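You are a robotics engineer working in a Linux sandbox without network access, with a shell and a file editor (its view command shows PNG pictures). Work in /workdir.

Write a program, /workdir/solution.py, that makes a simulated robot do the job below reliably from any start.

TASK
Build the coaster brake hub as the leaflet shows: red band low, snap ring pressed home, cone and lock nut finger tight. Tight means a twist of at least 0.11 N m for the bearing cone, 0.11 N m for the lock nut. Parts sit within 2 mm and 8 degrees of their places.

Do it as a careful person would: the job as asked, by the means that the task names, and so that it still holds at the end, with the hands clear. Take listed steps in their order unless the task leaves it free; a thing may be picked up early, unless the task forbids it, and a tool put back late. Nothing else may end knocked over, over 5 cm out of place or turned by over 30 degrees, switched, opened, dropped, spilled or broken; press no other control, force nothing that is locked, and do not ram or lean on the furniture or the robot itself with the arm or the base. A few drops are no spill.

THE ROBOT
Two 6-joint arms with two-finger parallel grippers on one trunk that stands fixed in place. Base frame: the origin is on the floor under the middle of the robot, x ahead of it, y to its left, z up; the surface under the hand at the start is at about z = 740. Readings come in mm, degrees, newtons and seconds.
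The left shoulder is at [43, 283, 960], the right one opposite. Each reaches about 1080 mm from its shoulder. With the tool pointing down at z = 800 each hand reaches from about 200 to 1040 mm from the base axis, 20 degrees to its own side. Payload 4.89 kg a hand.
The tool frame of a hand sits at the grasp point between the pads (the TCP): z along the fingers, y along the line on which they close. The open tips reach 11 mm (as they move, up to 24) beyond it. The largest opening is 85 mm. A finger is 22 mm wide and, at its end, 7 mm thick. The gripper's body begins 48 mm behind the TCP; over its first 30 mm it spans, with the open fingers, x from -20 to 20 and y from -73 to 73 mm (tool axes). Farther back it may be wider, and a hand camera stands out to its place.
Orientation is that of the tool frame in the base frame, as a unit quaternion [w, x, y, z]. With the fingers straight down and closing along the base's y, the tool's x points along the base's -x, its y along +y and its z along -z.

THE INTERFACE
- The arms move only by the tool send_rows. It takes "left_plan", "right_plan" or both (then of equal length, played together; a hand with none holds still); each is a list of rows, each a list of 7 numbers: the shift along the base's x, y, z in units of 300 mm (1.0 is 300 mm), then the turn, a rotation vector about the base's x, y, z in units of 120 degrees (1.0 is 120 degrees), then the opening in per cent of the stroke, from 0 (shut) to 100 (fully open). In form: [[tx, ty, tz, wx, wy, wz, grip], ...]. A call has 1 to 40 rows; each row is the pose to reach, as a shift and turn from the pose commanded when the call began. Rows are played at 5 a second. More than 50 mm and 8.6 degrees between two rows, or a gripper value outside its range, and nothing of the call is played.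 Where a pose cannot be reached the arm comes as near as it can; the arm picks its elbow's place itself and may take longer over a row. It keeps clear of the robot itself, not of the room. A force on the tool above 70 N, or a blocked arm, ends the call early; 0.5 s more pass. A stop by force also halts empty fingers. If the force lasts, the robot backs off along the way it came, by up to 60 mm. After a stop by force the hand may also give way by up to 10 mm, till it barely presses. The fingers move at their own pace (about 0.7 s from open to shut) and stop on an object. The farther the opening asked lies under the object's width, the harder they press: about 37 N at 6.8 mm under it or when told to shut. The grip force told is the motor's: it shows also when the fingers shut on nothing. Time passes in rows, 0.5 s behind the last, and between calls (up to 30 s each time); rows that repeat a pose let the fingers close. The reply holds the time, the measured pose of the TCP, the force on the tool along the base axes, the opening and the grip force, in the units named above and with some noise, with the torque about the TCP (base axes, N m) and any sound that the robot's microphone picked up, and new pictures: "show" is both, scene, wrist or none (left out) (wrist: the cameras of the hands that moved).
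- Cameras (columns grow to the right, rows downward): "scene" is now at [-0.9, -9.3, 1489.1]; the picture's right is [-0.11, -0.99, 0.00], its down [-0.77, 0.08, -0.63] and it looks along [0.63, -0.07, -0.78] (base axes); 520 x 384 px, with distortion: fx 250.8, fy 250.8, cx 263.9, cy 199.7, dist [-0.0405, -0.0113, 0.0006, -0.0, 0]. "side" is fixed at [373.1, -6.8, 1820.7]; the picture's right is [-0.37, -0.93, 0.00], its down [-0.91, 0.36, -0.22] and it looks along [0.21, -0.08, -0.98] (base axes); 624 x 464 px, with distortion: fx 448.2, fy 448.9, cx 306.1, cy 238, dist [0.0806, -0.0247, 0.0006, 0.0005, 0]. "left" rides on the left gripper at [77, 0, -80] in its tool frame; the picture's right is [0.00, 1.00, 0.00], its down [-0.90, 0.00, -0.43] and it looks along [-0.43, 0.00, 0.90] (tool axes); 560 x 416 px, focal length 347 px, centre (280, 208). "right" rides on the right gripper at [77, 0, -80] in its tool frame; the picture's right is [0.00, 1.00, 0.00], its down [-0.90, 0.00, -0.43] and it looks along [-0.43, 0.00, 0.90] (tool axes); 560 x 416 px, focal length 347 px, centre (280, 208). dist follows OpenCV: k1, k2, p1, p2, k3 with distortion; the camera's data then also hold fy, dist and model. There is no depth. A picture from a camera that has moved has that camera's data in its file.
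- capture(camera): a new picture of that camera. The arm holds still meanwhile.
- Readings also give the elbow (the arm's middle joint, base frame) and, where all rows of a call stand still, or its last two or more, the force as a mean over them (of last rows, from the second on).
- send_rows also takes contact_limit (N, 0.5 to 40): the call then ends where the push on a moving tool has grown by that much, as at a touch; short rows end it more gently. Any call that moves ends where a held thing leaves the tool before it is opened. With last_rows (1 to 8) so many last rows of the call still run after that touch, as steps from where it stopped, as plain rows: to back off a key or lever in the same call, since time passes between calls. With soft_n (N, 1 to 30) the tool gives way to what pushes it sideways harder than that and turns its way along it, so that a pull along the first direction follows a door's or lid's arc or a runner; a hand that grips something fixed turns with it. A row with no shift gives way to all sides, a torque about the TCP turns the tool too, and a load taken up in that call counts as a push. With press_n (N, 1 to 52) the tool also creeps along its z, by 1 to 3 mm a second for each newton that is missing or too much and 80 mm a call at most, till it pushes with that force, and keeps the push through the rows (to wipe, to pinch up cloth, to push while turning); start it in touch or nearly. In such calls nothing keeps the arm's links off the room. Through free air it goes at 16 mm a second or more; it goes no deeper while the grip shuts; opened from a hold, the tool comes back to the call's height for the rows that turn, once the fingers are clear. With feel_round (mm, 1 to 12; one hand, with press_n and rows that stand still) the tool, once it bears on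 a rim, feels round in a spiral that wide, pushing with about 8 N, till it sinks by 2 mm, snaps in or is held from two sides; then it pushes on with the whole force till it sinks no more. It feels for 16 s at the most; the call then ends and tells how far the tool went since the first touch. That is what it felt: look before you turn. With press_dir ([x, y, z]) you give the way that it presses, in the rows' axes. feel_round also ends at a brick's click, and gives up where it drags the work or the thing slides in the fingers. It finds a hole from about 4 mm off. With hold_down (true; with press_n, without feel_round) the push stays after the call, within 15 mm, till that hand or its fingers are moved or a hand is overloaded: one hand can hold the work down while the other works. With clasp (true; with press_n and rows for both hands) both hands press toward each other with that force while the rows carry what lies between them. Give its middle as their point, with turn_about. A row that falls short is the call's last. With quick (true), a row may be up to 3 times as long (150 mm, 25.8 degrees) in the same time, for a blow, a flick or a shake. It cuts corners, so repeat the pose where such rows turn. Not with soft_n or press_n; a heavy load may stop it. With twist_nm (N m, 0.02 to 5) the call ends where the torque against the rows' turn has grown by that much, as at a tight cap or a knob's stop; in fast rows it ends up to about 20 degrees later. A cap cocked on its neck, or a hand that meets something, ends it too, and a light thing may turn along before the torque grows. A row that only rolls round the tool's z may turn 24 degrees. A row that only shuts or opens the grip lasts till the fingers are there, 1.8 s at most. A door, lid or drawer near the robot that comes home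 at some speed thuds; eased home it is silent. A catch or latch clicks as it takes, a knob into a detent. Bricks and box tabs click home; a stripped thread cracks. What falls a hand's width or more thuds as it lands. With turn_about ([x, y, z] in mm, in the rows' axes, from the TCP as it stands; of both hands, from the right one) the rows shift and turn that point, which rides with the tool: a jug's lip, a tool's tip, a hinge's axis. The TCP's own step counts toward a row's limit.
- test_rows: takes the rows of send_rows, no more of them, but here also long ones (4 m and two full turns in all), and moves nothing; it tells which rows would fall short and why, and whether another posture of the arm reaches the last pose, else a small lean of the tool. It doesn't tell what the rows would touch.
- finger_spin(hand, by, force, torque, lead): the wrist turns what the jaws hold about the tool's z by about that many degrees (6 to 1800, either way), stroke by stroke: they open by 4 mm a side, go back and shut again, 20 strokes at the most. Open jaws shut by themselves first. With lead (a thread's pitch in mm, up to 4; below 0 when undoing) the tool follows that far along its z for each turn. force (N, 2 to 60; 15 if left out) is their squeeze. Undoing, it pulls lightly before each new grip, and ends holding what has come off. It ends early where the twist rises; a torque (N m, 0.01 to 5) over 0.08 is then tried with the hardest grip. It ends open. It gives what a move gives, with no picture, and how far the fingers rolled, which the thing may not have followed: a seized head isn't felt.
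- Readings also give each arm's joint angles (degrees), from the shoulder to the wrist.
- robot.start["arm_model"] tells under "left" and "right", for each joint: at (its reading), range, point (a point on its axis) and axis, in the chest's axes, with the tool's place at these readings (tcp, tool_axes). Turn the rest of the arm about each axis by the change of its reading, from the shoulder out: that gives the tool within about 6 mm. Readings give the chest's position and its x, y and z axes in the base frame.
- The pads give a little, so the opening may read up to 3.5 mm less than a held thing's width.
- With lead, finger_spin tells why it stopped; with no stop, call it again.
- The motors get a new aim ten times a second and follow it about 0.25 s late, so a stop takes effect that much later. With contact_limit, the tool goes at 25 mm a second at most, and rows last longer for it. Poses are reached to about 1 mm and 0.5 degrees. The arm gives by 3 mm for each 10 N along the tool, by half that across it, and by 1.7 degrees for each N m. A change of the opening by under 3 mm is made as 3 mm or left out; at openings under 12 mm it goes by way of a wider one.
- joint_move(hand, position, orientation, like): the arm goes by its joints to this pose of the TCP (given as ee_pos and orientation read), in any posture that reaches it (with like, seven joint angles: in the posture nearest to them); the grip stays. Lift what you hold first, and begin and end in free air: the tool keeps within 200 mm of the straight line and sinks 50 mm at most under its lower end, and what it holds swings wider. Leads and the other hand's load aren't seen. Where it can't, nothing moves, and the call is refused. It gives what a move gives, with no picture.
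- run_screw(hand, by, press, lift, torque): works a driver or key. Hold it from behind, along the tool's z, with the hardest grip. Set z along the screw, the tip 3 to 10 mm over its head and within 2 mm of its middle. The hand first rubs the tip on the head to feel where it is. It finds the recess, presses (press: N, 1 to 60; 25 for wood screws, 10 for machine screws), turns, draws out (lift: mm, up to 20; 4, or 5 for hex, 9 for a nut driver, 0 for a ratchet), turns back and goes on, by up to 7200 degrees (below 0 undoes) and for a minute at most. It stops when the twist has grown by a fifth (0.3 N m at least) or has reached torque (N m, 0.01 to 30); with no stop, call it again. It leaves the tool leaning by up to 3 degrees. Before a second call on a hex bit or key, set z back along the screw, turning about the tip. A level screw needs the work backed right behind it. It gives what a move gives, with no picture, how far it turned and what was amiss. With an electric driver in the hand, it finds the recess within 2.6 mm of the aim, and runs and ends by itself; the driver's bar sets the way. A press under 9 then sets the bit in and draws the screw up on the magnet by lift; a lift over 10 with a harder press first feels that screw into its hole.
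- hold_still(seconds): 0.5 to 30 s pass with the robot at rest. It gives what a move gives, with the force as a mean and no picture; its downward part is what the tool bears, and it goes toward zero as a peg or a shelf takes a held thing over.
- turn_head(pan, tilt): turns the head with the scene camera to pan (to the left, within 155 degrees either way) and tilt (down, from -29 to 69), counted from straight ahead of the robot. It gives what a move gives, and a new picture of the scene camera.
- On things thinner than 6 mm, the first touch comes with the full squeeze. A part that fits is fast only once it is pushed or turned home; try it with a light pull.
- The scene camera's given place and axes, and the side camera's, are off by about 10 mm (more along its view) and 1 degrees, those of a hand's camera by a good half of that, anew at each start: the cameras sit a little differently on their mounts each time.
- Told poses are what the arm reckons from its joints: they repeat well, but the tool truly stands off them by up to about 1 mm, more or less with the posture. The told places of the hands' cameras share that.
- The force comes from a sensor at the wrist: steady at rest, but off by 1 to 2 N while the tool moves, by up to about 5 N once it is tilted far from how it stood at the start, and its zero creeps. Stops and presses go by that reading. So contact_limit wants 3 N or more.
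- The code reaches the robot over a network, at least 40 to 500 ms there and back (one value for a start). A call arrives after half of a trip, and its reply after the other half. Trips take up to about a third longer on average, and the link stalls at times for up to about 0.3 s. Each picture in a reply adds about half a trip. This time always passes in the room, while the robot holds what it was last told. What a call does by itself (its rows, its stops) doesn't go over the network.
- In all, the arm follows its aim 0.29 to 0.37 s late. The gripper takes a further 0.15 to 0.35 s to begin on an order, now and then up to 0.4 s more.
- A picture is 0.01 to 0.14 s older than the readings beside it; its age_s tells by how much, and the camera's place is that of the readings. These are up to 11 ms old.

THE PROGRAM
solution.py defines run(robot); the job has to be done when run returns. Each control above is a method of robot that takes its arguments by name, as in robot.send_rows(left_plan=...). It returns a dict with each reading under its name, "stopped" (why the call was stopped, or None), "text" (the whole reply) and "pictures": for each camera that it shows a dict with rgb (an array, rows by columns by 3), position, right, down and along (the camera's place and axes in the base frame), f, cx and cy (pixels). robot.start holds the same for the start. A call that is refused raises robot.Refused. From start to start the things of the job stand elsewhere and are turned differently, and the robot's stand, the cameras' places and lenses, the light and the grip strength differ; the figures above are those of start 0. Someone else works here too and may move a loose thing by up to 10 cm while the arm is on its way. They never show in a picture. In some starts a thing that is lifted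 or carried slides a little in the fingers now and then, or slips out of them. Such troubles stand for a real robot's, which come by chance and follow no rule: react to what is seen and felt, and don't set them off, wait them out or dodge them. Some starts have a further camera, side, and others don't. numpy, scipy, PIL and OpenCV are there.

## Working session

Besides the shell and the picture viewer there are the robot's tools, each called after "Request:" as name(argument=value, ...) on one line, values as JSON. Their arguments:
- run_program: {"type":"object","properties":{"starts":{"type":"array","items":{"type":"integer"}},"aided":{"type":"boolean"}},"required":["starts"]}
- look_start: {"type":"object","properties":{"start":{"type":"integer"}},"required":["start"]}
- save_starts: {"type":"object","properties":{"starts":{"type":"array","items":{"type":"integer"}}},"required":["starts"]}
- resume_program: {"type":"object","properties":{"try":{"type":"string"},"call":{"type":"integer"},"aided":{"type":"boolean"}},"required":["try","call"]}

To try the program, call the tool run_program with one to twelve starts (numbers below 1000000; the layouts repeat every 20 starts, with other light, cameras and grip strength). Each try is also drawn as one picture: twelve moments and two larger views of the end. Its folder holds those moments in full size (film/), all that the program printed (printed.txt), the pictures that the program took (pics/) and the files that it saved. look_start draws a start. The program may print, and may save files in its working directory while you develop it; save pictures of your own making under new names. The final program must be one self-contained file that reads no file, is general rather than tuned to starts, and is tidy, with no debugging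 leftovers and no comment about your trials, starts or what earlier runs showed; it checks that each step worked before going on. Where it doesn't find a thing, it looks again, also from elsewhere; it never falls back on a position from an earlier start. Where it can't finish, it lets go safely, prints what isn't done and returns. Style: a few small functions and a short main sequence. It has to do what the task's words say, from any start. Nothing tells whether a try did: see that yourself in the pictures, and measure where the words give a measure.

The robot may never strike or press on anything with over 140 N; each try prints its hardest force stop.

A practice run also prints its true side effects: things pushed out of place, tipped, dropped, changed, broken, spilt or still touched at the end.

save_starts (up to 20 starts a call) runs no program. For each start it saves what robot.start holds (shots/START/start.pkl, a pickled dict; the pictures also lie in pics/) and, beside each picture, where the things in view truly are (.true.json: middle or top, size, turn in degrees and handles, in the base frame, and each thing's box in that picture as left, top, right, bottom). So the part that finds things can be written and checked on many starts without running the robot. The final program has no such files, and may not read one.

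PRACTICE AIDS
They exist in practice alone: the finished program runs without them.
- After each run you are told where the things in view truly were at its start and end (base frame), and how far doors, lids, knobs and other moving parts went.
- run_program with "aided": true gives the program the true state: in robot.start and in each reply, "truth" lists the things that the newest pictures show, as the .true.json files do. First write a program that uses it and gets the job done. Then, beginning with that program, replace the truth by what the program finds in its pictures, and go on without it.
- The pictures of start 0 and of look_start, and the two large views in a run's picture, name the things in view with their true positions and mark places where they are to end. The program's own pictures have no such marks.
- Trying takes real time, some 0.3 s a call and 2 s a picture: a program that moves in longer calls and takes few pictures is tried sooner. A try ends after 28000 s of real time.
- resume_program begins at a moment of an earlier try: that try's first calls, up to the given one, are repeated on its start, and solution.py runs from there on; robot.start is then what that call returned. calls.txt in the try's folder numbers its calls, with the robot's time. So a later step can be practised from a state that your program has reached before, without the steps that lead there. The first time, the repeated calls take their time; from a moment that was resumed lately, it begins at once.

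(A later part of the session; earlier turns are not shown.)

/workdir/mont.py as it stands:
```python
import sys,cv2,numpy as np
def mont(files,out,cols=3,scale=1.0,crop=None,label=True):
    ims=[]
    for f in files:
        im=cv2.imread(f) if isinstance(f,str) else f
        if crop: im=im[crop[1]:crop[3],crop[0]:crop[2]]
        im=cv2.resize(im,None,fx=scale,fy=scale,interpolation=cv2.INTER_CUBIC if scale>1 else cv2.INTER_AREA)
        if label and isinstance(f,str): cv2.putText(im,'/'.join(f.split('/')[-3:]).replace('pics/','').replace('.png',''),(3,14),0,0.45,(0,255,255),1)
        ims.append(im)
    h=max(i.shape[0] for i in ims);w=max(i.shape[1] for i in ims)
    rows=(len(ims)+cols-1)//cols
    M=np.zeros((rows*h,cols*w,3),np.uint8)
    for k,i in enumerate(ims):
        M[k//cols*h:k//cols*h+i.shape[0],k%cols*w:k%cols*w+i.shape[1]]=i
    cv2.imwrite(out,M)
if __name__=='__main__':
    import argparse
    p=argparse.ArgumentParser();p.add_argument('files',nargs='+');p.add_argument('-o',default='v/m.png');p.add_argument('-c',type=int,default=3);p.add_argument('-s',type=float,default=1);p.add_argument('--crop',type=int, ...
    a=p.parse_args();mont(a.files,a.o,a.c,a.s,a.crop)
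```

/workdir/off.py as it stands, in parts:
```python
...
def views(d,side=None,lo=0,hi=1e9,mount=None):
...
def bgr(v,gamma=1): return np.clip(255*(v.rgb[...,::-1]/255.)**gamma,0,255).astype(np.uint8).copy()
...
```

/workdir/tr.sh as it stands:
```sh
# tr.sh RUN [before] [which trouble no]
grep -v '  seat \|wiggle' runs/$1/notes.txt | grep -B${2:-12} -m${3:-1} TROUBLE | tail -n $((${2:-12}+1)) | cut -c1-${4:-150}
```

Request:
run_program(starts=[1,2,6,9,10,13,19,12], aided=true)

```text
start 1: the program ran to its end; ended at 1271 s after 594 calls; force stops 0; side effects: none; picture: runs/032_start1/film.png
truly, at the start (base frame, mm): large dust cover middle [546.0, 148.0, 764.0], turned -74.0 degrees; large ball ring middle [522.0, 234.0, 765.0], turned -74.0 degrees; clutch spring middle [744.0, -403.0, 747.0], turned -145.0 degrees; brake shoe middle [713.0, -446.0, 753.0], turned 63.0 degrees; brake shoe middle [876.0, -127.0, 753.0], turned 98.0 degrees; clutch cone middle [619.0, -103.0, 758.0], turned 143.0 degrees; hub shell middle [608.0, -404.0, 775.0], turned -106.0 degrees; large ball ring middle [686.0, 276.0, 765.0], turned -74.0 degrees; driver middle [684.0, 33.0, 756.0], turned 95.0 degrees; small dust cover middle [585.0, 341.0, 763.0], turned -74.0 degrees; hub sprocket middle [638.0, 174.0, 765.0], turned -74.0 degrees; small ball ring middle [608.0, 259.0, 764.0], turned -74.0 degrees; snap ring middle [498.0, 316.0, 764.0], turned -74.0 degrees; bearing cone middle [772.0, -58.0, 745.0], turned -69.0 degrees; lock nut middle [664.0, -328.0, 762.0], turned -88.0 degrees; ring board middle [602.0, 255.0, 753.0], turned -74.0 degrees
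truly, at the end (base frame, mm): large dust cover middle [650.0, -60.0, 776.0], turned -138.0 degrees; large ball ring middle [650.0, -60.0, 781.0], turned -136.0 degrees; clutch spring middle [650.0, -59.0, 803.0], turned -114.0 degrees; brake shoe middle [659.0, -60.0, 798.0], turned -88.0 degrees; brake shoe middle [641.0, -60.0, 798.0], turned 90.0 degrees; clutch cone middle [650.0, -60.0, 819.0], turned -126.0 degrees; hub shell middle [651.0, -59.0, 813.0], turned -73.0 degrees; large ball ring middle [682.0, -6.0, 748.0], turned -74.0 degrees; driver middle [684.0, 33.0, 756.0], turned 95.0 degrees; small dust cover middle [585.0, 341.0, 763.0], turned -74.0 degrees; hub sprocket middle [638.0, 174.0, 765.0], turned -74.0 degrees; small ball ring middle [608.0, 259.0, 764.0], turned -74.0 degrees; snap ring middle [498.0, 316.0, 764.0], turned -74.0 degrees; bearing cone middle [772.0, -58.0, 745.0], turned -69.0 degrees; lock nut middle [664.0, -328.0, 762.0], turned -88.0 degrees
Trouble with the large ball ring: the left arm was stopped: stopped in row 12 (left hand): the held thing left the tool; the commanded pose is now the measured one.
Trouble with the large ball ring: the large ball ring cannot be gripped where it is.
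Trouble with the large ball ring: the large ball ring cannot be gripped where it is.
Trouble with the large ball ring: the large ball ring cannot be gripped where it is.
Trouble with the large ball ring: the large ball ring cannot be gripped where it is.
Trouble with the large ball ring: the large ball ring cannot be gripped where it is.
Trouble with the large ball ring: the large ball ring cannot be gripped where it is.

start 2: the program ran to its end; ended at 1628 s after 658 calls; force stops 0; side effects: none; picture: runs/032_start2/film.png
truly, at the start (base frame, mm): large dust cover middle [641.0, 157.0, 764.0], turned -74.0 degrees; large ball ring middle [617.0, 244.0, 765.0], turned -74.0 degrees; clutch spring middle [853.0, -370.0, 748.0], turned 177.0 degrees; brake shoe middle [631.0, -355.0, 753.0], turned 34.0 degrees; brake shoe middle [665.0, -238.0, 753.0], turned -39.0 degrees; clutch cone middle [610.0, -12.0, 752.0], turned -93.0 degrees; hub shell middle [756.0, 21.0, 778.0], turned -125.0 degrees; large ball ring middle [782.0, 285.0, 765.0], turned -74.0 degrees; driver middle [847.0, 61.0, 760.0], turned -126.0 degrees; small dust cover middle [681.0, 350.0, 763.0], turned -74.0 degrees; hub sprocket middle [733.0, 183.0, 765.0], turned -74.0 degrees; small ball ring middle [704.0, 268.0, 764.0], turned -74.0 degrees; snap ring middle [594.0, 326.0, 764.0], turned -74.0 degrees; bearing cone middle [851.0, -239.0, 757.0], turned -146.0 degrees; lock nut middle [717.0, -314.0, 762.0], turned -91.0 degrees; ring board middle [697.0, 264.0, 753.0], turned -74.0 degrees
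truly, at the end (base frame, mm): large dust cover middle [700.0, -10.0, 776.0], turned -151.0 degrees; large ball ring middle [701.0, -10.0, 781.0], turned -74.0 degrees; clutch spring middle [701.0, -10.0, 803.0], turned 151.0 degrees; brake shoe middle [709.0, -10.0, 798.0], turned -88.0 degrees; brake shoe middle [691.0, -10.0, 798.0], turned 88.0 degrees; clutch cone middle [700.0, -10.0, 819.0], turned 177.0 degrees; hub shell middle [701.0, -10.0, 813.0], turned -156.0 degrees; large ball ring middle [701.0, -10.0, 847.0], turned -117.0 degrees; driver middle [700.0, -10.0, 844.0], turned -135.0 degrees; small dust cover middle [700.0, -10.0, 855.0], turned -116.0 degrees; hub sprocket middle [701.0, -10.0, 858.0], turned -135.0 degrees; small ball ring middle [701.0, -10.0, 863.0], turned -108.0 degrees; snap ring middle [700.0, -10.0, 861.0], turned -164.0 degrees; bearing cone middle [700.0, -10.0, 872.0], turned -128.0 degrees; lock nut middle [700.0, -10.0, 882.0], turned -75.0 degrees
Trouble with the brake shoe: the brake shoe is not between the fingers.

start 6: the program ran to its end; ended at 1060 s after 533 calls; force stops 1, the hardest at 70 N; side effects: none; picture: runs/032_start6/film.png
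truly, at the start (base frame, mm): large dust cover middle [506.0, 296.0, 764.0], turned -119.0 degrees; large ball ring middle [550.0, 374.0, 765.0], turned -119.0 degrees; clutch spring middle [852.0, -305.0, 747.0], turned -75.0 degrees; brake shoe middle [699.0, 52.0, 747.0], turned -95.0 degrees; brake shoe middle [727.0, -343.0, 747.0], turned -6.0 degrees; clutch cone middle [809.0, -91.0, 755.0], turned -147.0 degrees; hub shell middle [830.0, -239.0, 780.0], turned 33.0 degrees; large ball ring middle [696.0, 287.0, 765.0], turned -119.0 degrees; driver middle [780.0, 78.0, 760.0], turned -176.0 degrees; small dust cover middle [670.0, 405.0, 763.0], turned -119.0 degrees; hub sprocket middle [589.0, 250.0, 765.0], turned -119.0 degrees; small ball ring middle [629.0, 331.0, 764.0], turned -119.0 degrees; snap ring middle [592.0, 449.0, 764.0], turned -119.0 degrees; bearing cone middle [818.0, 24.0, 745.0], turned 7.0 degrees; lock nut middle [591.0, -278.0, 762.0], turned -90.0 degrees; ring board middle [621.0, 332.0, 753.0], turned -119.0 degrees
truly, at the end (base frame, mm): large dust cover middle [650.0, 40.0, 776.0], turned 165.0 degrees; large ball ring middle [651.0, 40.0, 781.0], turned -151.0 degrees; clutch spring middle [650.0, 40.0, 803.0], turned -15.0 degrees; brake shoe middle [699.0, 52.0, 747.0], turned -95.0 degrees; brake shoe middle [727.0, -335.0, 747.0], turned 0.0 degrees; clutch cone middle [809.0, -90.0, 755.0], turned -149.0 degrees; hub shell middle [830.0, -239.0, 780.0], turned 32.0 degrees; large ball ring middle [696.0, 287.0, 765.0], turned -119.0 degrees; driver middle [780.0, 78.0, 760.0], turned -176.0 degrees; small dust cover middle [670.0, 405.0, 763.0], turned -119.0 degrees; hub sprocket middle [589.0, 250.0, 765.0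], turned -119.0 degrees; small ball ring middle [629.0, 331.0, 764.0], turned -119.0 degrees; snap ring middle [592.0, 449.0, 764.0], turned -119.0 degrees; bearing cone middle [818.0, 24.0, 745.0], turned 7.0 degrees; lock nut middle [591.0, -277.0, 762.0], turned -90.0 degrees
Trouble with the brake shoe: the brake shoe is not between the fingers.
Trouble with the brake shoe: the brake shoe is not between the fingers.
Trouble with the brake shoe: the brake shoe is not between the fingers.
Trouble with the brake shoe: the brake shoe is not between the fingers.
Trouble with the brake shoe: the brake shoe is not between the fingers.
Trouble with the brake shoe: the brake shoe is not between the fingers.
Trouble with the brake shoe: the right arm was stopped: stopped in row 3 (right hand): the held thing left the tool; the commanded pose is now the measured one.

start 9: the program ran to its end; ended at 1837 s after 667 calls; force stops 0; side effects: none; picture: runs/032_start9/film.png
truly, at the start (base frame, mm): large dust cover middle [630.0, 177.0, 764.0], turned -92.0 degrees; large ball ring middle [633.0, 267.0, 765.0], turned -92.0 degrees; clutch spring middle [582.0, 36.0, 747.0], turned -152.0 degrees; brake shoe middle [831.0, 89.0, 753.0], turned 161.0 degrees; brake shoe middle [566.0, -107.0, 753.0], turned -122.0 degrees; clutch cone middle [847.0, -20.0, 752.0], turned 2.0 degrees; hub shell middle [696.0, -376.0, 769.0], turned 178.0 degrees; large ball ring middle [803.0, 257.0, 765.0], turned -92.0 degrees; driver middle [887.0, -176.0, 772.0], turned 80.0 degrees; small dust cover middle [725.0, 349.0, 763.0], turned -92.0 degrees; hub sprocket middle [725.0, 174.0, 765.0], turned -92.0 degrees; small ball ring middle [723.0, 264.0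, 764.0], turned -92.0 degrees; snap ring middle [635.0, 352.0, 764.0], turned -92.0 degrees; bearing cone middle [558.0, -198.0, 745.0], turned 55.0 degrees; lock nut middle [667.0, -235.0, 762.0], turned -99.0 degrees; ring board middle [715.0, 262.0, 753.0], turned -92.0 degrees
truly, at the end (base frame, mm): large dust cover middle [650.0, 40.0, 776.0], turned -152.0 degrees; large ball ring middle [651.0, 40.0, 781.0], turned -60.0 degrees; clutch spring middle [650.0, 40.0, 803.0], turned -78.0 degrees; brake shoe middle [659.0, 40.0, 798.0], turned -88.0 degrees; brake shoe middle [641.0, 40.0, 798.0], turned 91.0 degrees; clutch cone middle [650.0, 40.0, 819.0], turned 12.0 degrees; hub shell middle [651.0, 40.0, 813.0], turned 113.0 degrees; large ball ring middle [651.0, 40.0, 847.0], turned -101.0 degrees; driver middle [651.0, 39.0, 844.0], turned 102.0 degrees; small dust cover middle [651.0, 40.0, 855.0], turned -104.0 degrees; hub sprocket middle [651.0, 40.0, 858.0], turned -137.0 degrees; small ball ring middle [650.0, 40.0, 863.0], turned -105.0 degrees; snap ring middle [651.0, 39.0, 861.0], turned -150.0 degrees; bearing cone middle [650.0, 40.0, 872.0], turned 70.0 degrees; lock nut middle [650.0, 40.0, 882.0], turned -61.0 degrees
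Trouble with the hub shell: the hub shell is no longer where it was.

start 10: the program ran to its end; ended at 1518 s after 604 calls; force stops 0; side effects: none; picture: runs/032_start10/film.png
truly, at the start (base frame, mm): large dust cover middle [609.0, 228.0, 764.0], turned -66.0 degrees; large ball ring middle [572.0, 311.0, 765.0], turned -66.0 degrees; clutch spring middle [517.0, 53.0, 747.0], turned 31.0 degrees; brake shoe middle [549.0, -43.0, 753.0], turned 139.0 degrees; brake shoe middle [489.0, -102.0, 747.0], turned -7.0 degrees; clutch cone middle [749.0, 32.0, 752.0], turned 68.0 degrees; hub shell middle [656.0, 25.0, 778.0], turned 47.0 degrees; large ball ring middle [730.0, 375.0, 765.0], turned -66.0 degrees; driver middle [689.0, -306.0, 760.0], turned 110.0 degrees; small dust cover middle [620.0, 425.0, 763.0], turned -66.0 degrees; hub sprocket middle [696.0, 267.0, 765.0], turned -66.0 degrees; small ball ring middle [655.0, 347.0, 764.0], turned -66.0 degrees; snap ring middle [538.0, 389.0, 764.0], turned -66.0 degrees; bearing cone middle [550.0, -197.0, 757.0], turned -18.0 degrees; lock nut middle [496.0, -315.0, 762.0], turned -71.0 degrees; ring board middle [649.0, 342.0, 753.0], turned -66.0 degrees
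truly, at the end (base frame, mm): large dust cover middle [600.0, 40.0, 776.0], turned 47.0 degrees; large ball ring middle [600.0, 40.0, 781.0], turned -119.0 degrees; clutch spring middle [600.0, 39.0, 803.0], turned 87.0 degrees; brake shoe middle [609.0, 40.0, 798.0], turned -92.0 degrees; brake shoe middle [590.0, 41.0, 798.0], turned 86.0 degrees; clutch cone middle [600.0, 40.0, 819.0], turned -17.0 degrees; hub shell middle [601.0, 40.0, 813.0], turned 21.0 degrees; large ball ring middle [600.0, 40.0, 847.0], turned -123.0 degrees; driver middle [601.0, 39.0, 844.0], turned 136.0 degrees; small dust cover middle [601.0, 40.0, 855.0], turned -117.0 degrees; hub sprocket middle [601.0, 40.0, 858.0], turned -104.0 degrees; small ball ring middle [601.0, 39.0, 863.0], turned -106.0 degrees; snap ring middle [601.0, 39.0, 861.0], turned -75.0 degrees; bearing cone middle [600.0, 40.0, 872.0], turned -3.0 degrees; lock nut middle [600.0, 40.0, 882.0], turned -60.0 degrees

start 13: the program ran to its end; ended at 1120 s after 560 calls; force stops 0; side effects: none; picture: runs/032_start13/film.png
truly, at the start (base frame, mm): large dust cover middle [570.0, 109.0, 764.0], turned -80.0 degrees; large ball ring middle [555.0, 198.0, 765.0], turned -80.0 degrees; clutch spring middle [432.0, 95.0, 747.0], turned 43.0 degrees; brake shoe middle [536.0, -104.0, 759.0], turned -10.0 degrees; brake shoe middle [478.0, -361.0, 747.0], turned -78.0 degrees; clutch cone middle [748.0, -127.0, 752.0], turned -164.0 degrees; hub shell middle [636.0, -347.0, 787.0], turned -38.0 degrees; large ball ring middle [723.0, 221.0, 765.0], turned -80.0 degrees; driver middle [440.0, -233.0, 760.0], turned -60.0 degrees; small dust cover middle [629.0, 297.0, 763.0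], turned -80.0 degrees; hub sprocket middle [663.0, 125.0, 765.0], turned -80.0 degrees; small ball ring middle [643.0, 213.0, 764.0], turned -80.0 degrees; snap ring middle [540.0, 281.0, 764.0], turned -80.0 degrees; bearing cone middle [779.0, -328.0, 745.0], turned 172.0 degrees; lock nut middle [540.0, -387.0, 762.0], turned -88.0 degrees; hub parts board middle [625.0, -319.0, 754.0], turned -88.0 degrees
truly, at the end (base frame, mm): large dust cover middle [550.0, -60.0, 776.0], turned -121.0 degrees; large ball ring middle [550.0, -60.0, 781.0], turned -75.0 degrees; clutch spring middle [551.0, -61.0, 803.0], turned 44.0 degrees; brake shoe middle [541.0, -60.0, 798.0], turned 90.0 degrees; brake shoe middle [489.0, -358.0, 747.0], turned -75.0 degrees; clutch cone middle [748.0, -127.0, 752.0], turned -164.0 degrees; hub shell middle [637.0, -347.0, 787.0], turned -38.0 degrees; large ball ring middle [723.0, 221.0, 765.0], turned -80.0 degrees; driver middle [440.0, -233.0, 760.0], turned -60.0 degrees; small dust cover middle [629.0, 297.0, 763.0], turned -80.0 degrees; hub sprocket middle [663.0, 125.0, 765.0], turned -80.0 degrees; small ball ring middle [643.0, 213.0, 764.0], turned -80.0 degrees; snap ring middle [540.0, 281.0, 764.0], turned -80.0 degrees; bearing cone middle [779.0, -328.0, 745.0], turned 172.0 degrees; lock nut middle [541.0, -387.0, 762.0], turned -88.0 degrees
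Trouble with the brake shoe: the right arm was stopped: stopped in row 3 (right hand): the held thing left the tool; the commanded pose is now the measured one.
Trouble with the brake shoe: the brake shoe is not between the fingers.
Trouble with the brake shoe: the brake shoe is not between the fingers.
Trouble with the brake shoe: the brake shoe is not between the fingers.
Trouble with the brake shoe: the brake shoe is not between the fingers.
Trouble with the brake shoe: the brake shoe is not between the fingers.
Trouble with the brake shoe: the brake shoe is not between the fingers.

start 19: the program ran to its end; ended at 1570 s after 765 calls; force stops 0; side effects: none; picture: runs/032_start19/film.png
truly, at the start (base frame, mm): large dust cover middle [511.0, 100.0, 764.0], turned -87.0 degrees; large ball ring middle [507.0, 190.0, 765.0], turned -87.0 degrees; clutch spring middle [801.0, -9.0, 747.0], turned 136.0 degrees; brake shoe middle [541.0, -415.0, 765.0], turned -88.0 degrees; brake shoe middle [549.0, -163.0, 747.0], turned 179.0 degrees; clutch cone middle [698.0, -56.0, 752.0], turned 148.0 degrees; hub shell middle [339.0, -322.0, 769.0], turned -78.0 degrees; large ball ring middle [677.0, 193.0, 765.0], turned -87.0 degrees; driver middle [829.0, -85.0, 760.0], turned -21.0 degrees; small dust cover middle [593.0, 279.0, 763.0], turned -87.0 degrees; hub sprocket middle [606.0, 104.0, 765.0], turned -87.0 degrees; small ball ring middle [597.0, 194.0, 764.0], turned -87.0 degrees; snap ring middle [503.0, 275.0, 764.0], turned -87.0 degrees; bearing cone middle [727.0, -182.0, 745.0], turned 100.0 degrees; lock nut middle [500.0, -444.0, 762.0], turned -75.0 degrees; hub parts board middle [568.0, -359.0, 754.0], turned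 -75.0 degrees
truly, at the end (base frame, mm): large dust cover middle [600.0, -110.0, 776.0], turned -60.0 degrees; large ball ring middle [601.0, -110.0, 781.0], turned -45.0 degrees; clutch spring middle [600.0, -111.0, 803.0], turned 149.0 degrees; brake shoe middle [609.0, -110.0, 798.0], turned -89.0 degrees; brake shoe middle [591.0, -110.0, 798.0], turned 91.0 degrees; clutch cone middle [600.0, -110.0, 819.0], turned 149.0 degrees; hub shell middle [339.0, -322.0, 769.0], turned -78.0 degrees; large ball ring middle [677.0, 193.0, 765.0], turned -87.0 degrees; driver middle [829.0, -85.0, 760.0], turned -21.0 degrees; small dust cover middle [593.0, 279.0, 763.0], turned -87.0 degrees; hub sprocket middle [606.0, 104.0, 765.0], turned -87.0 degrees; small ball ring middle [597.0, 194.0, 764.0], turned -87.0 degrees; snap ring middle [503.0, 275.0, 764.0], turned -87.0 degrees; bearing cone middle [727.0, -182.0, 745.0], turned 100.0 degrees; lock nut middle [501.0, -444.0, 762.0], turned -75.0 degrees; hub parts board middle [568.0, -359.0, 754.0], turned -75.0 degrees
Trouble with the brake shoe: the right arm was stopped: stopped in row 7 (right hand): the held thing left the tool; the commanded pose is now the measured one.
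Trouble with the hub shell: the left arm does not reach its goal.
Trouble with the hub shell: the left arm does not reach its goal.
Trouble with the hub shell: the left arm does not reach its goal.
Trouble with the hub shell: the left arm does not reach its goal.
Trouble with the hub shell: the left arm does not reach its goal.
Trouble with the hub shell: the left arm does not reach its goal.
Trouble with the hub shell: the left arm does not reach its goal.

start 12: the program ran to its end; ended at 1183 s after 626 calls; force stops 0; side effects: none; picture: runs/032_start12/film.png
truly, at the start (base frame, mm): large dust cover middle [642.0, 144.0, 764.0], turned -85.0 degrees; large ball ring middle [635.0, 234.0, 765.0], turned -85.0 degrees; clutch spring middle [523.0, -84.0, 747.0], turned 65.0 degrees; brake shoe middle [589.0, -148.0, 753.0], turned 157.0 degrees; brake shoe middle [503.0, -173.0, 753.0], turned -149.0 degrees; clutch cone middle [501.0, -127.0, 752.0], turned 164.0 degrees; hub shell middle [706.0, -238.0, 787.0], turned 78.0 degrees; large ball ring middle [805.0, 243.0, 765.0], turned -85.0 degrees; driver middle [717.0, -10.0, 760.0], turned 157.0 degrees; small dust cover middle [717.0, 326.0, 763.0], turned -85.0 degrees; hub sprocket middle [737.0, 152.0, 765.0], turned -85.0 degrees; small ball ring middle [724.0, 241.0, 764.0], turned -85.0 degrees; snap ring middle [628.0, 319.0, 764.0], turned -85.0 degrees; bearing cone middle [597.0, -239.0, 757.0], turned -56.0 degrees; lock nut middle [575.0, -340.0, 762.0], turned -90.0 degrees; hub parts board middle [662.0, -275.0, 754.0], turned -90.0 degrees
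truly, at the end (base frame, mm): large dust cover middle [600.0, -60.0, 776.0], turned -135.0 degrees; large ball ring middle [601.0, -60.0, 781.0], turned -166.0 degrees; clutch spring middle [601.0, -61.0, 803.0], turned 140.0 degrees; brake shoe middle [591.0, -60.0, 798.0], turned 88.0 degrees; brake shoe middle [609.0, -61.0, 798.0], turned -91.0 degrees; clutch cone middle [600.0, -61.0, 819.0], turned 179.0 degrees; hub shell middle [601.0, -59.0, 813.0], turned 94.0 degrees; large ball ring middle [744.0, 152.0, 770.0], turned -89.0 degrees; driver middle [717.0, -10.0, 760.0], turned 157.0 degrees; small dust cover middle [717.0, 326.0, 763.0], turned -85.0 degrees; hub sprocket middle [737.0, 152.0, 765.0], turned -85.0 degrees; small ball ring middle [724.0, 241.0, 764.0], turned -85.0 degrees; snap ring middle [628.0, 319.0, 764.0], turned -85.0 degrees; bearing cone middle [597.0, -239.0, 757.0], turned -56.0 degrees; lock nut middle [575.0, -340.0, 762.0], turned -90.0 degrees
Trouble with the large ball ring: the left arm was stopped: stopped in row 7 (left hand): the held thing left the tool; the commanded pose is now the measured one.
Trouble with the large ball ring: the large ball ring cannot be gripped where it is.
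Trouble with the large ball ring: the large ball ring cannot be gripped where it is.
Trouble with the large ball ring: the large ball ring cannot be gripped where it is.
Trouble with the large ball ring: the large ball ring cannot be gripped where it is.
Trouble with the large ball ring: the large ball ring cannot be gripped where it is.
Trouble with the large ball ring: the large ball ring cannot be gripped where it is.
```

```bash
cd /workdir; for r in 032_start1 032_start12; do echo == $r; bash tr.sh $r 7 1 200;  bash tr.sh $r 4 2 200; done; echo == 19;  bash tr.sh 032_start19 8 1 200; bash tr.sh 032_start19 6 2 200; echo == 2;  bash tr.sh 032_start2 7 1 200; echo == 9;  bash tr.sh 032_start9 10 1 200
```

```text
== 032_start1
[262] STEP 7 large ball ring t=579
[267]   inspect 1.45 [686.25 276.71 765.  ] [-0.18 -0.69  0.  ] tilt 0.0 yaw -72 ['1.05/9', '0.98/14', '0.95/0', '0.94/16']
[267]   plan left pitch 0 side 0 held [ 0.    0.   24.95] yaws -12 -30 tilts 0 0 [650.24 -59.52 846.5 ]
[270]   hover 0.51 [1.   0.75] [-0.19 -0.07  0.  ]
[272]    sink  -0.1 [0.8 0.1 0. ]
[273]    sink  0.1 [0.8 0.1 0. ]
[274]   grip 39.5 [ 0.23 -0.27 -0.15] [ 0.82  0.2  -0.1 ]
[276] TROUBLE the left arm was stopped: stopped in row 12 (left hand): the held thing left the tool; the commanded pose is now the measured one
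[326]   found snap ring 0.79 [498.29 316.03 759.47] tilt 9
[326]   found large ball ring 1.16 [680.11  -5.53 749.  ] tilt 0
[326] STEP 7 large ball ring t=705
[331]   inspect 1.15 [681.42  -5.75 749.  ] [ 1.31 -0.22  0.  ] tilt 0.0 yaw -1 ['1.13/0', '1.10/14', '1.09/12', '1.08/13']
[331] TROUBLE the large ball ring cannot be gripped where it is
== 032_start12
[285] STEP 7 large ball ring t=572
[291]   inspect 1.54 [805.35 242.7  765.  ] [-0.17 -0.28  0.  ] tilt 0.0 yaw -88 ['1.12/12', '1.07/15', '1.04/2', '1.04/15']
[291]   plan left pitch 0 side 7.5 held [-7.5   0.   24.95] yaws 2 -30 tilts 0 0 [600.66 -60.54 846.5 ]
[295]   hover 0.54 [1.   0.79] [ 0.22 -0.19  0.  ]
[297]    sink  0.4 [0.2 0.3 0.2]
[298]    sink  0.1 [0.5 0.2 0.2]
[299]   grip 39.9 [ 0.32 -0.5  -0.15] [0.42 0.18 0.37]
[301] TROUBLE the left arm was stopped: stopped in row 7 (left hand): the held thing left the tool; the commanded pose is now the measured one
[301] TROUBLE the left arm was stopped: stopped in row 7 (left hand): the held thing left the tool; the commanded pose is now the measured one
[354]   found large ball ring 1.05 [744.53 152.42 766.26] tilt 23
[354] STEP 7 large ball ring t=694
[359]   inspect 1.12 [743.71 151.93 766.26] [-0.82 -0.5   0.  ] tilt 22.5 yaw -42 ['0.98/15', '0.96/19', '0.92/14', '0.92/33']
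[359] TROUBLE the large ball ring cannot be gripped where it is
== 19
[191]   in hand 0.43 (slid 0.55) [0.16 0.34 0.16] [-0.08  0.05 -0.01] width 31.6  [(array([-1.1 ,  0.6 ,  0.02]), 2)]
[193]    sink  the force on the tool changed 3.2 [-0.2 -1.  -1.5]
[201]   inspect 1.39 [435.83 -75.97 753.  ] [ 0.83 -0.97  0.  ] tilt 0.0 yaw -146 ['1.35/0', '1.32/0', '1.14/4', '1.12/0']
[201]   plan right pitch 14 side 4 held [-5.03  0.   35.64] yaws 34 0 tilts 14 14 [ 601.14 -111.19  785.  ]
[204]   hover 0.70 [1.   0.76] [0.11 0.05 0.  ]
[206]    sink  0.0 [0.9 0.7 0.8]
[207]    sink  -0.1 [1.1 0.2 0.6]
[208]   grip 31.6 [-0.61  0.22 -0.26] [0.99 0.21 0.74]
[210] TROUBLE the right arm was stopped: stopped in row 7 (right hand): the held thing left the tool; the commanded pose is now the measured one
[344]   pinch right 1.7046310100884754 6
[347]    sink  -0.1 [-0.3 -0.3 -1.3]
[348]    settle 0.45 [ 0.37  0.14 -0.01]
[349]   pinched 31.6 [-2.29 -0.52 -1.27]
[357]   inspect 1.37 [ 340.   -323.61  768.92] [-0.24 -0.65  0.  ] tilt 90.0 yaw -168 ['1.22/90', '1.09/89', '0.89/89', '0.82/89']
[357]   plan left pitch -42 side -7.5 held [-15.92   0.    41.13] yaws 12 -30 tilts 48 42 [396. -75. 740.]
[364] TROUBLE the left arm does not reach its goal
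== 2
[199] STEP 4 brake shoe t=427
[203]   inspect 1.40 [ 664.2  -237.46  753.  ] [-1.17 -0.05  0.  ] tilt 0.0 yaw 52 ['1.36/0', '1.36/0', '1.09/0', '0.98/1']
[203]   plan right pitch -28 side 4 held [-21.06   0.    37.25] yaws -128 0 tilts 28 28 [700.55  -9.48 785.  ]
[206]   hover 0.74 [1.   0.74] [ 1.   -0.05  0.  ]
[208]    sink  0.7 [ 0.4 -0.6  0.8]
[209]    sink  -0.2 [-0.1 -0.3  0.5]
[210]   grip 23.2 [-0.18  0.45 -0.38] [-0.08 -0.22  0.43]
[210] TROUBLE the brake shoe is not between the fingers
== 9
[254]   pinched 31.2 [-2.86  1.73  1.72]
[261]   inspect 1.29 [ 695.78 -376.52  768.92] [ 0.56 -1.35  0.  ] tilt 90.0 yaw -92 ['1.25/89', '1.14/89', '0.93/89', '0.80/89']
[261]   plan right pitch -42 side -7.5 held [-15.92   0.    41.13] yaws 88 -0 tilts 48 42 [ 474. -309.  740.]
[264]   hover 0.25 [0.99 0.26] [-0.39  0.26  0.  ]
[266]    sink  -0.5 [1.  1.  3.1]
[267]    sink  0.8 [1.5 0.7 3.3]
[268]   grip 43.7 [ 0.21 -0.21  0.59] [1.14 1.14 3.88]
[271]   in hand 0.56 (slid 0.63) [ 0.66 -0.37  0.44] [ 0.06 -0.16  0.05] width 43.7  [(array([-0.17,  1.35,  3.19]), 1)]
[273]    sink : the force on the tool change 1.8 [ 2.7  0.5 -2.6]
[280]   inspect 0.46 [ 485.22 -313.39  768.92] [11.22 -4.39 -6.08] tilt 90.0 yaw 82 ['0.45/89', '0.42/89', '0.17/0', '0.07/14']
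[280] TROUBLE the hub shell is no longer where it was
```

```bash
cd /workdir && for r in 032_start6 032_start13; do echo == $r; grep -v '  seat \|wiggle\|found' runs/$r/notes.txt | grep -A70 -m1 "STEP $([ $r = 032_start6 ] && echo 3 || echo 4)" | grep 'inspect\|plan\|grip\|sink' | head -15| cut -c1-170; done; grep -h 'above 70\|force on the tool' runs/032_start6/log.txt | grep -v 'changed by' | cut -c1-400
```

```text
== 032_start6
[157]   inspect 1.60 [ 726.49 -342.54  747.34] [-0.34 -0.22  0.11] tilt 89.9 yaw -8 ['1.57/90', '1.56/89', '1.46/89', '0.89/89']
[157]   plan right pitch -77 side -7.5 held [-14.95   0.    33.73] yaws -95 -0 tilts 13 64 [ 467.39 -347.88  739.3 ]
[162]    sink  0.2 [ 2.1 -1.3  2.1]
[163]    sink  0.5 [ 2.1 -1.2  2.2]
[164]   grip 24.5 [ 0.4  -0.53  0.27] [ 1.84 -0.01  8.71]
[219]   inspect 1.46 [ 726.48 -344.65  747.28] [-0.73 -2.8  -0.07] tilt 89.9 yaw -10 ['1.42/89', '1.32/89', '1.14/89', '1.02/90']
[219]   plan right pitch -77 side -7.5 held [-14.95   0.    33.73] yaws 82 -0 tilts 13 64 [ 467.39 -347.88  739.3 ]
[224]    sink  -0.1 [-0.4  0.1 -0.2]
[225]    sink  0.0 [-0.4  0.2  0. ]
[226]   grip 24.0 [ 1.06  0.33 -0.15] [-1.81 -1.35  5.44]
[281]   inspect 1.41 [ 726.17 -335.74  747.31] [-1.    9.82  0.03] tilt 89.6 yaw -3 ['1.40/90', '1.09/89', '0.68/90', '0.53/87']
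[281]   plan right pitch -77 side -7.5 held [-14.95   0.    33.73] yaws 95 -0 tilts 14 64 [ 467.39 -347.88  739.3 ]
[286]    sink  0.1 [-0.5  0.2  0.2]
[287]    sink  -0.8 [-0.6  0.1  0.3]
[288]   grip 25.5 [ 0.18 -1.14 -1.04] [-1.84 -1.95  7.38]
== 032_start13
[180]   inspect 1.48 [ 478.84 -362.38  747.88] [ 0.56 -0.53  0.23] tilt 90.6 yaw -72 ['1.43/90', '1.43/89', '1.31/88', '1.01/89']
[180]   plan right pitch -77 side -7.5 held [-14.95   0.    33.73] yaws 10 -30 tilts 13 64 [ 390.33 -461.59  739.3 ]
[185]    sink  -0.4 [0.2 0.6 0. ]
[186]    sink  -0.1 [ 0.5  0.8 -0.2]
[187]   grip 32.5 [ 0.25  0.41 -0.31] [-1.27  0.63  5.5 ]
[244]   inspect 1.49 [ 479.72 -362.02  747.47] [ 0.03 -0.27  0.17] tilt 89.7 yaw -83 ['1.46/90', '1.44/89', '1.31/88', '1.01/89']
[244]   plan right pitch -77 side -7.5 held [-14.95   0.    33.73] yaws 11 -30 tilts 14 64 [ 390.33 -461.59  739.3 ]
[249]    sink  0.1 [ 0.2  0.9 -0.3]
[250]    sink  0.1 [0.3 0.8 0. ]
[251]   grip 24.4 [ 0.1  -0.19 -0.1 ] [-1.98  0.57  8.53]
[304]   inspect 1.46 [ 484.27 -359.48  747.3 ] [ 4.9   2.55 -0.17] tilt 90.0 yaw -70 ['1.06/89', '0.98/90', '0.74/90', '0.60/91']
[304]   plan right pitch -77 side -7.5 held [-14.95   0.    33.73] yaws 19 -30 tilts 13 64 [ 390.33 -461.59  739.3 ]
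[309]    sink  0.4 [ 0.   0.6 -0.4]
[310]    sink  0.2 [ 0.1  0.8 -0.2]
[311]   grip 24.9 [ 0.65 -0.26  0.  ] [-1.94  0.84  9.24]
348 625 710.0 send_rows {'right_plan': 3} [729.6, -346.0, 772.0] 22.8 [-0.3, 0.5, -0.1] [-0.08, -0.01, -0.03] stops so far: 1, the hardest at 70 N | stopped in row 2 (right hand): the force on the tool passed its limit at 70 N (the readings are from after the stop); the commanded pose is now the measured one
```

```bash
cd /workdir && for d in runs/024_start* runs/032_start*; do grep -B2 'left the tool' $d/log.txt | grep -v '^--' | awk -v d=$(basename $d) '{print d, $0}' | sed 's/the commanded pose.*//; s/\[[-0-9., ]*\] \[[-0-9., ]*\] stopped/stopped/' | cut -c1-200; done | grep -B1 'left the tool' | grep -v '^--' | head -40; sed -n 359,364p runs/032_start19/log.txt | cut -c1-600
```

```text
024_start0 673 1493 1532.4 send_rows {'left_plan': 10, 'press_n': 30} [550.8, -161.2, 886.0] 34.3 [-5.2, 2.2, 31.1] [0.16, 0.17, 0.03] heard: snap
024_start0 674 1501 1534.3 send_rows {'left_plan': 10} [550.6, -160.4, 896.7] 36.4 stopped in row 7 (left hand): the held thing left the tool; 
024_start11 541 1327 1226.0 send_rows {'right_plan': 10, 'press_n': 42} [600.1, -159.0, 885.1] 36.4 [-8.0, -3.8, 43.5] [-0.18, 0.1, -0.01] heard: snap
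024_start11 542 1335 1228.1 send_rows {'right_plan': 10} [599.3, -159.0, 895.5] 37.6 stopped in row 7 (right hand): the held thing left the tool; 
024_start12 209 476 433.4 send_rows {'right_plan': 3} [510.6, -125.2, 770.9] 30.8 [-1.1, 0.9, 0.4] [-0.13, -0.15, 0.07] 
024_start12 210 477 435.1 send_rows {'right_plan': 12, 'contact_limit': 25} [510.2, -125.3, 794.2] 0.0 stopped in row 7 (right hand): the held thing left the tool; 
024_start12 308 640 629.9 send_rows {'right_plan': 3} [705.2, -238.9, 833.9] 46.7 [-0.3, -0.5, -0.7] [0.06, -0.03, -0.01] 
024_start12 309 642 631.8 send_rows {'right_plan': 12, 'contact_limit': 25} [705.3, -238.8, 858.2] 38.8 stopped in row 7 (right hand): the held thing left the tool; 
024_start12 529 1067 1067.7 send_rows {'left_plan': 10, 'press_n': 30} [600.8, -61.0, 886.4] 34.6 [-5.8, 2.3, 29.9] [0.09, 0.15, -0.01] heard: snap
024_start12 530 1071 1069.3 send_rows {'left_plan': 10} [600.8, -60.0, 896.8] 36.1 stopped in row 6 (left hand): the held thing left the tool; 
024_start14 426 1031 861.7 send_rows {'left_plan': 10, 'press_n': 30} [650.1, -61.0, 885.8] 35.1 [-5.6, 1.5, 31.0] [0.19, 0.14, 0.02] heard: snap
024_start14 427 1037 863.4 send_rows {'left_plan': 10} [650.2, -59.7, 895.7] 36.3 stopped in row 6 (left hand): the held thing left the tool; 
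024_start15 311 636 626.4 send_rows {'left_plan': 12, 'contact_limit': 25} [733.9, 234.0, 828.6] 40.0 [0.0, -0.1, -0.5] [0.0, 0.02, -0.03] 
024_start15 312 638 628.9 send_rows {'left_plan': 12} [696.3, -8.5, 976.2] 32.5 stopped in row 9 (left hand): the held thing left the tool; 
032_start1 275 581 616.3 send_rows {'left_plan': 10, 'contact_limit': 25} [686.5, 277.0, 826.2] 39.5 [0.5, 0.4, -0.9] [-0.06, 0.08, -0.01] 
032_start1 276 584 619.3 send_rows {'left_plan': 16} [651.0, -56.3, 980.4] 32.8 [0.1, 0.2, -0.7] [-0.04, 0.03, 0.0] heard: thud | stopped in row 12 (left hand): the held thing left the tool; 
032_start12 300 577 609.1 send_rows {'left_plan': 10, 'contact_limit': 25} [798.2, 242.2, 826.5] 39.9 [0.0, 0.1, -0.6] [-0.02, 0.0, 0.01] 
032_start12 301 578 611.1 send_rows {'left_plan': 16} [690.2, 84.2, 919.5] 31.5 stopped in row 7 (left hand): the held thing left the tool; 
032_start13 186 431 402.2 send_rows {'right_plan': 5, 'contact_limit': 5} [470.2, -365.4, 767.3] 40.0 [0.5, 0.8, -0.2] [-0.14, 0.06, -0.01] 
032_start13 187 433 404.5 send_rows {'right_plan': 3} [470.5, -365.9, 767.7] 32.5 stopped in row 3 (right hand): the held thing left the tool; 
032_start13 188 433 405.6 send_rows {'right_plan': 10, 'contact_limit': 25} [470.2, -366.2, 778.5] 23.2 stopped in row 3 (right hand): the held thing left the tool; 
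032_start13 251 520 529.0 send_rows {'right_plan': 3} [469.8, -364.7, 770.2] 24.4 [-3.9, 1.2, 10.9] [-0.12, 0.06, -0.02] 
032_start13 252 521 530.8 send_rows {'left_plan': 3} [379.7, 560.5, 1099.5] 85.3 stopped in row 3 (right hand): the held thing left the tool; 
032_start13 253 523 532.8 send_rows {'right_plan': 3} [469.9, -364.7, 768.8] 32.5 stopped in row 3 (right hand): the held thing left the tool; 
032_start13 430 751 873.0 send_rows {'right_plan': 6, 'contact_limit': 5} [479.5, -362.3, 767.4] 40.0 [0.6, 1.3, -0.7] [-0.19, 0.03, -0.01] 
032_start13 431 754 876.0 send_rows {'right_plan': 3} [479.3, -362.1, 771.3] 24.4 stopped in row 3 (right hand): the held thing left the tool; 
032_start19 209 449 475.3 send_rows {'right_plan': 10, 'contact_limit': 25} [432.8, -77.6, 813.3] 31.6 [1.0, 0.4, -0.2] [-0.05, 0.15, -0.03] 
032_start19 210 450 477.5 send_rows {'right_plan': 9} [560.1, -105.8, 927.0] 24.3 [0.5, -0.2, -0.5] [0.03, 0.04, -0.03] heard: thud | stopped in row 7 (right hand): the held thing left the tool; 
032_start6 163 390 356.2 send_rows {'right_plan': 6, 'contact_limit': 5} [730.3, -333.5, 767.3] 40.0 [2.1, -1.2, 2.2] [0.13, 0.28, -0.06] 
032_start6 164 392 359.0 send_rows {'right_plan': 3} [730.4, -332.4, 769.9] 24.5 stopped in row 3 (right hand): the held thing left the tool; 
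032_start6 225 467 474.1 send_rows {'right_plan': 5, 'contact_limit': 5} [728.4, -354.5, 766.8] 40.5 [-0.4, 0.2, 0.0] [-0.03, -0.04, -0.02] 
032_start6 226 469 476.6 send_rows {'right_plan': 3} [728.5, -355.4, 770.5] 24.0 stopped in row 3 (right hand): the held thing left the tool; 
032_start6 227 470 477.9 send_rows {'left_plan': 3} [379.3, 559.6, 1100.3] 85.2 stopped in row 3 (right hand): the held thing left the tool; 
032_start6 228 473 480.2 send_rows {'right_plan': 3} [728.5, -356.7, 774.6] 13.2 stopped in row 3 (right hand): the held thing left the tool; 
032_start6 229 474 481.7 send_rows {'right_plan': 3} [728.8, -355.8, 771.8] 18.5 [-2.2, -2.0, 9.7] [0.0, -0.06, -0.04] 
032_start6 230 475 483.0 send_rows {'right_plan': 9} [728.5, -355.5, 786.0] 15.5 stopped in row 4 (right hand): the held thing left the tool; 
365 673 795.9 send_rows {'left_plan': 3} [340.2, -172.3, 893.3] 52.4 [-0.2, -0.8, 1.7] [0.08, 0.1, 0.06] 
366 674 797.8 send_rows {'left_plan': 3} [340.5, -172.1, 892.1] 58.3 [0.2, -0.4, 2.0] [0.03, 0.15, 0.04] 
367 675 798.8 send_rows {'left_plan': 9} [340.4, -172.3, 895.0] 58.3 [0.0, -0.9, 1.5] [0.08, 0.1, 0.08] left hand out of reach, approached as far as the arm can: row 1 (row 1: the arm would meet the other arm; short by 3.0 mm and 0.0 degrees)
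368 675 800.3 send_rows {'right_plan': 3} [380.1, -559.6, 1100.2] 45.6 [0.3, -0.6, -0.5] [0.07, 0.05, -0.01] 
369 677 804.4 send_rows {'left_plan': 16} [439.4, 429.7, 1001.6] 58.3 [0.1, -0.4, 0.2] [0.03, 0.0, -0.04] 
370 678 805.9 send_rows {'left_plan': 3} [438.4, 429.7, 1044.8] 58.3 [0.0, 0.4, -0.6] [-0.06, 0.01, -0.04] 
```

```bash
cd /workdir && python3 - <<'E'
from off import *
ims=[]
for d,ns in (('032_start9',(264,271,278,280)),('032_start1',(329,331)),('032_start12',(357,359)),('032_start2',(206,))):
    for v in views('runs/'+d,lo=ns[0],hi=ns[-1]):
        if v.n in ns:
            im=bgr(v,0.7); cv2.putText(im,d[4:]+' %d'%v.n,(3,14),0,0.5,(0,255,255),1); ims.append(im)
            if d=='032_start9': print(v.n,[(t['centre'],t['tilt']) for t in v.truth if t['name']=='hub shell'])
mont(ims,'v/m.png',3,0.9)
E
```

```text
264 [([696.0, -376.0, 769.0], 90)]
271 [([473.0, -308.0, 800.0], 1)]
278 [([500.0, -310.0, 775.0], 0)]
280 [([500.0, -310.0, 775.0], 0)]
```

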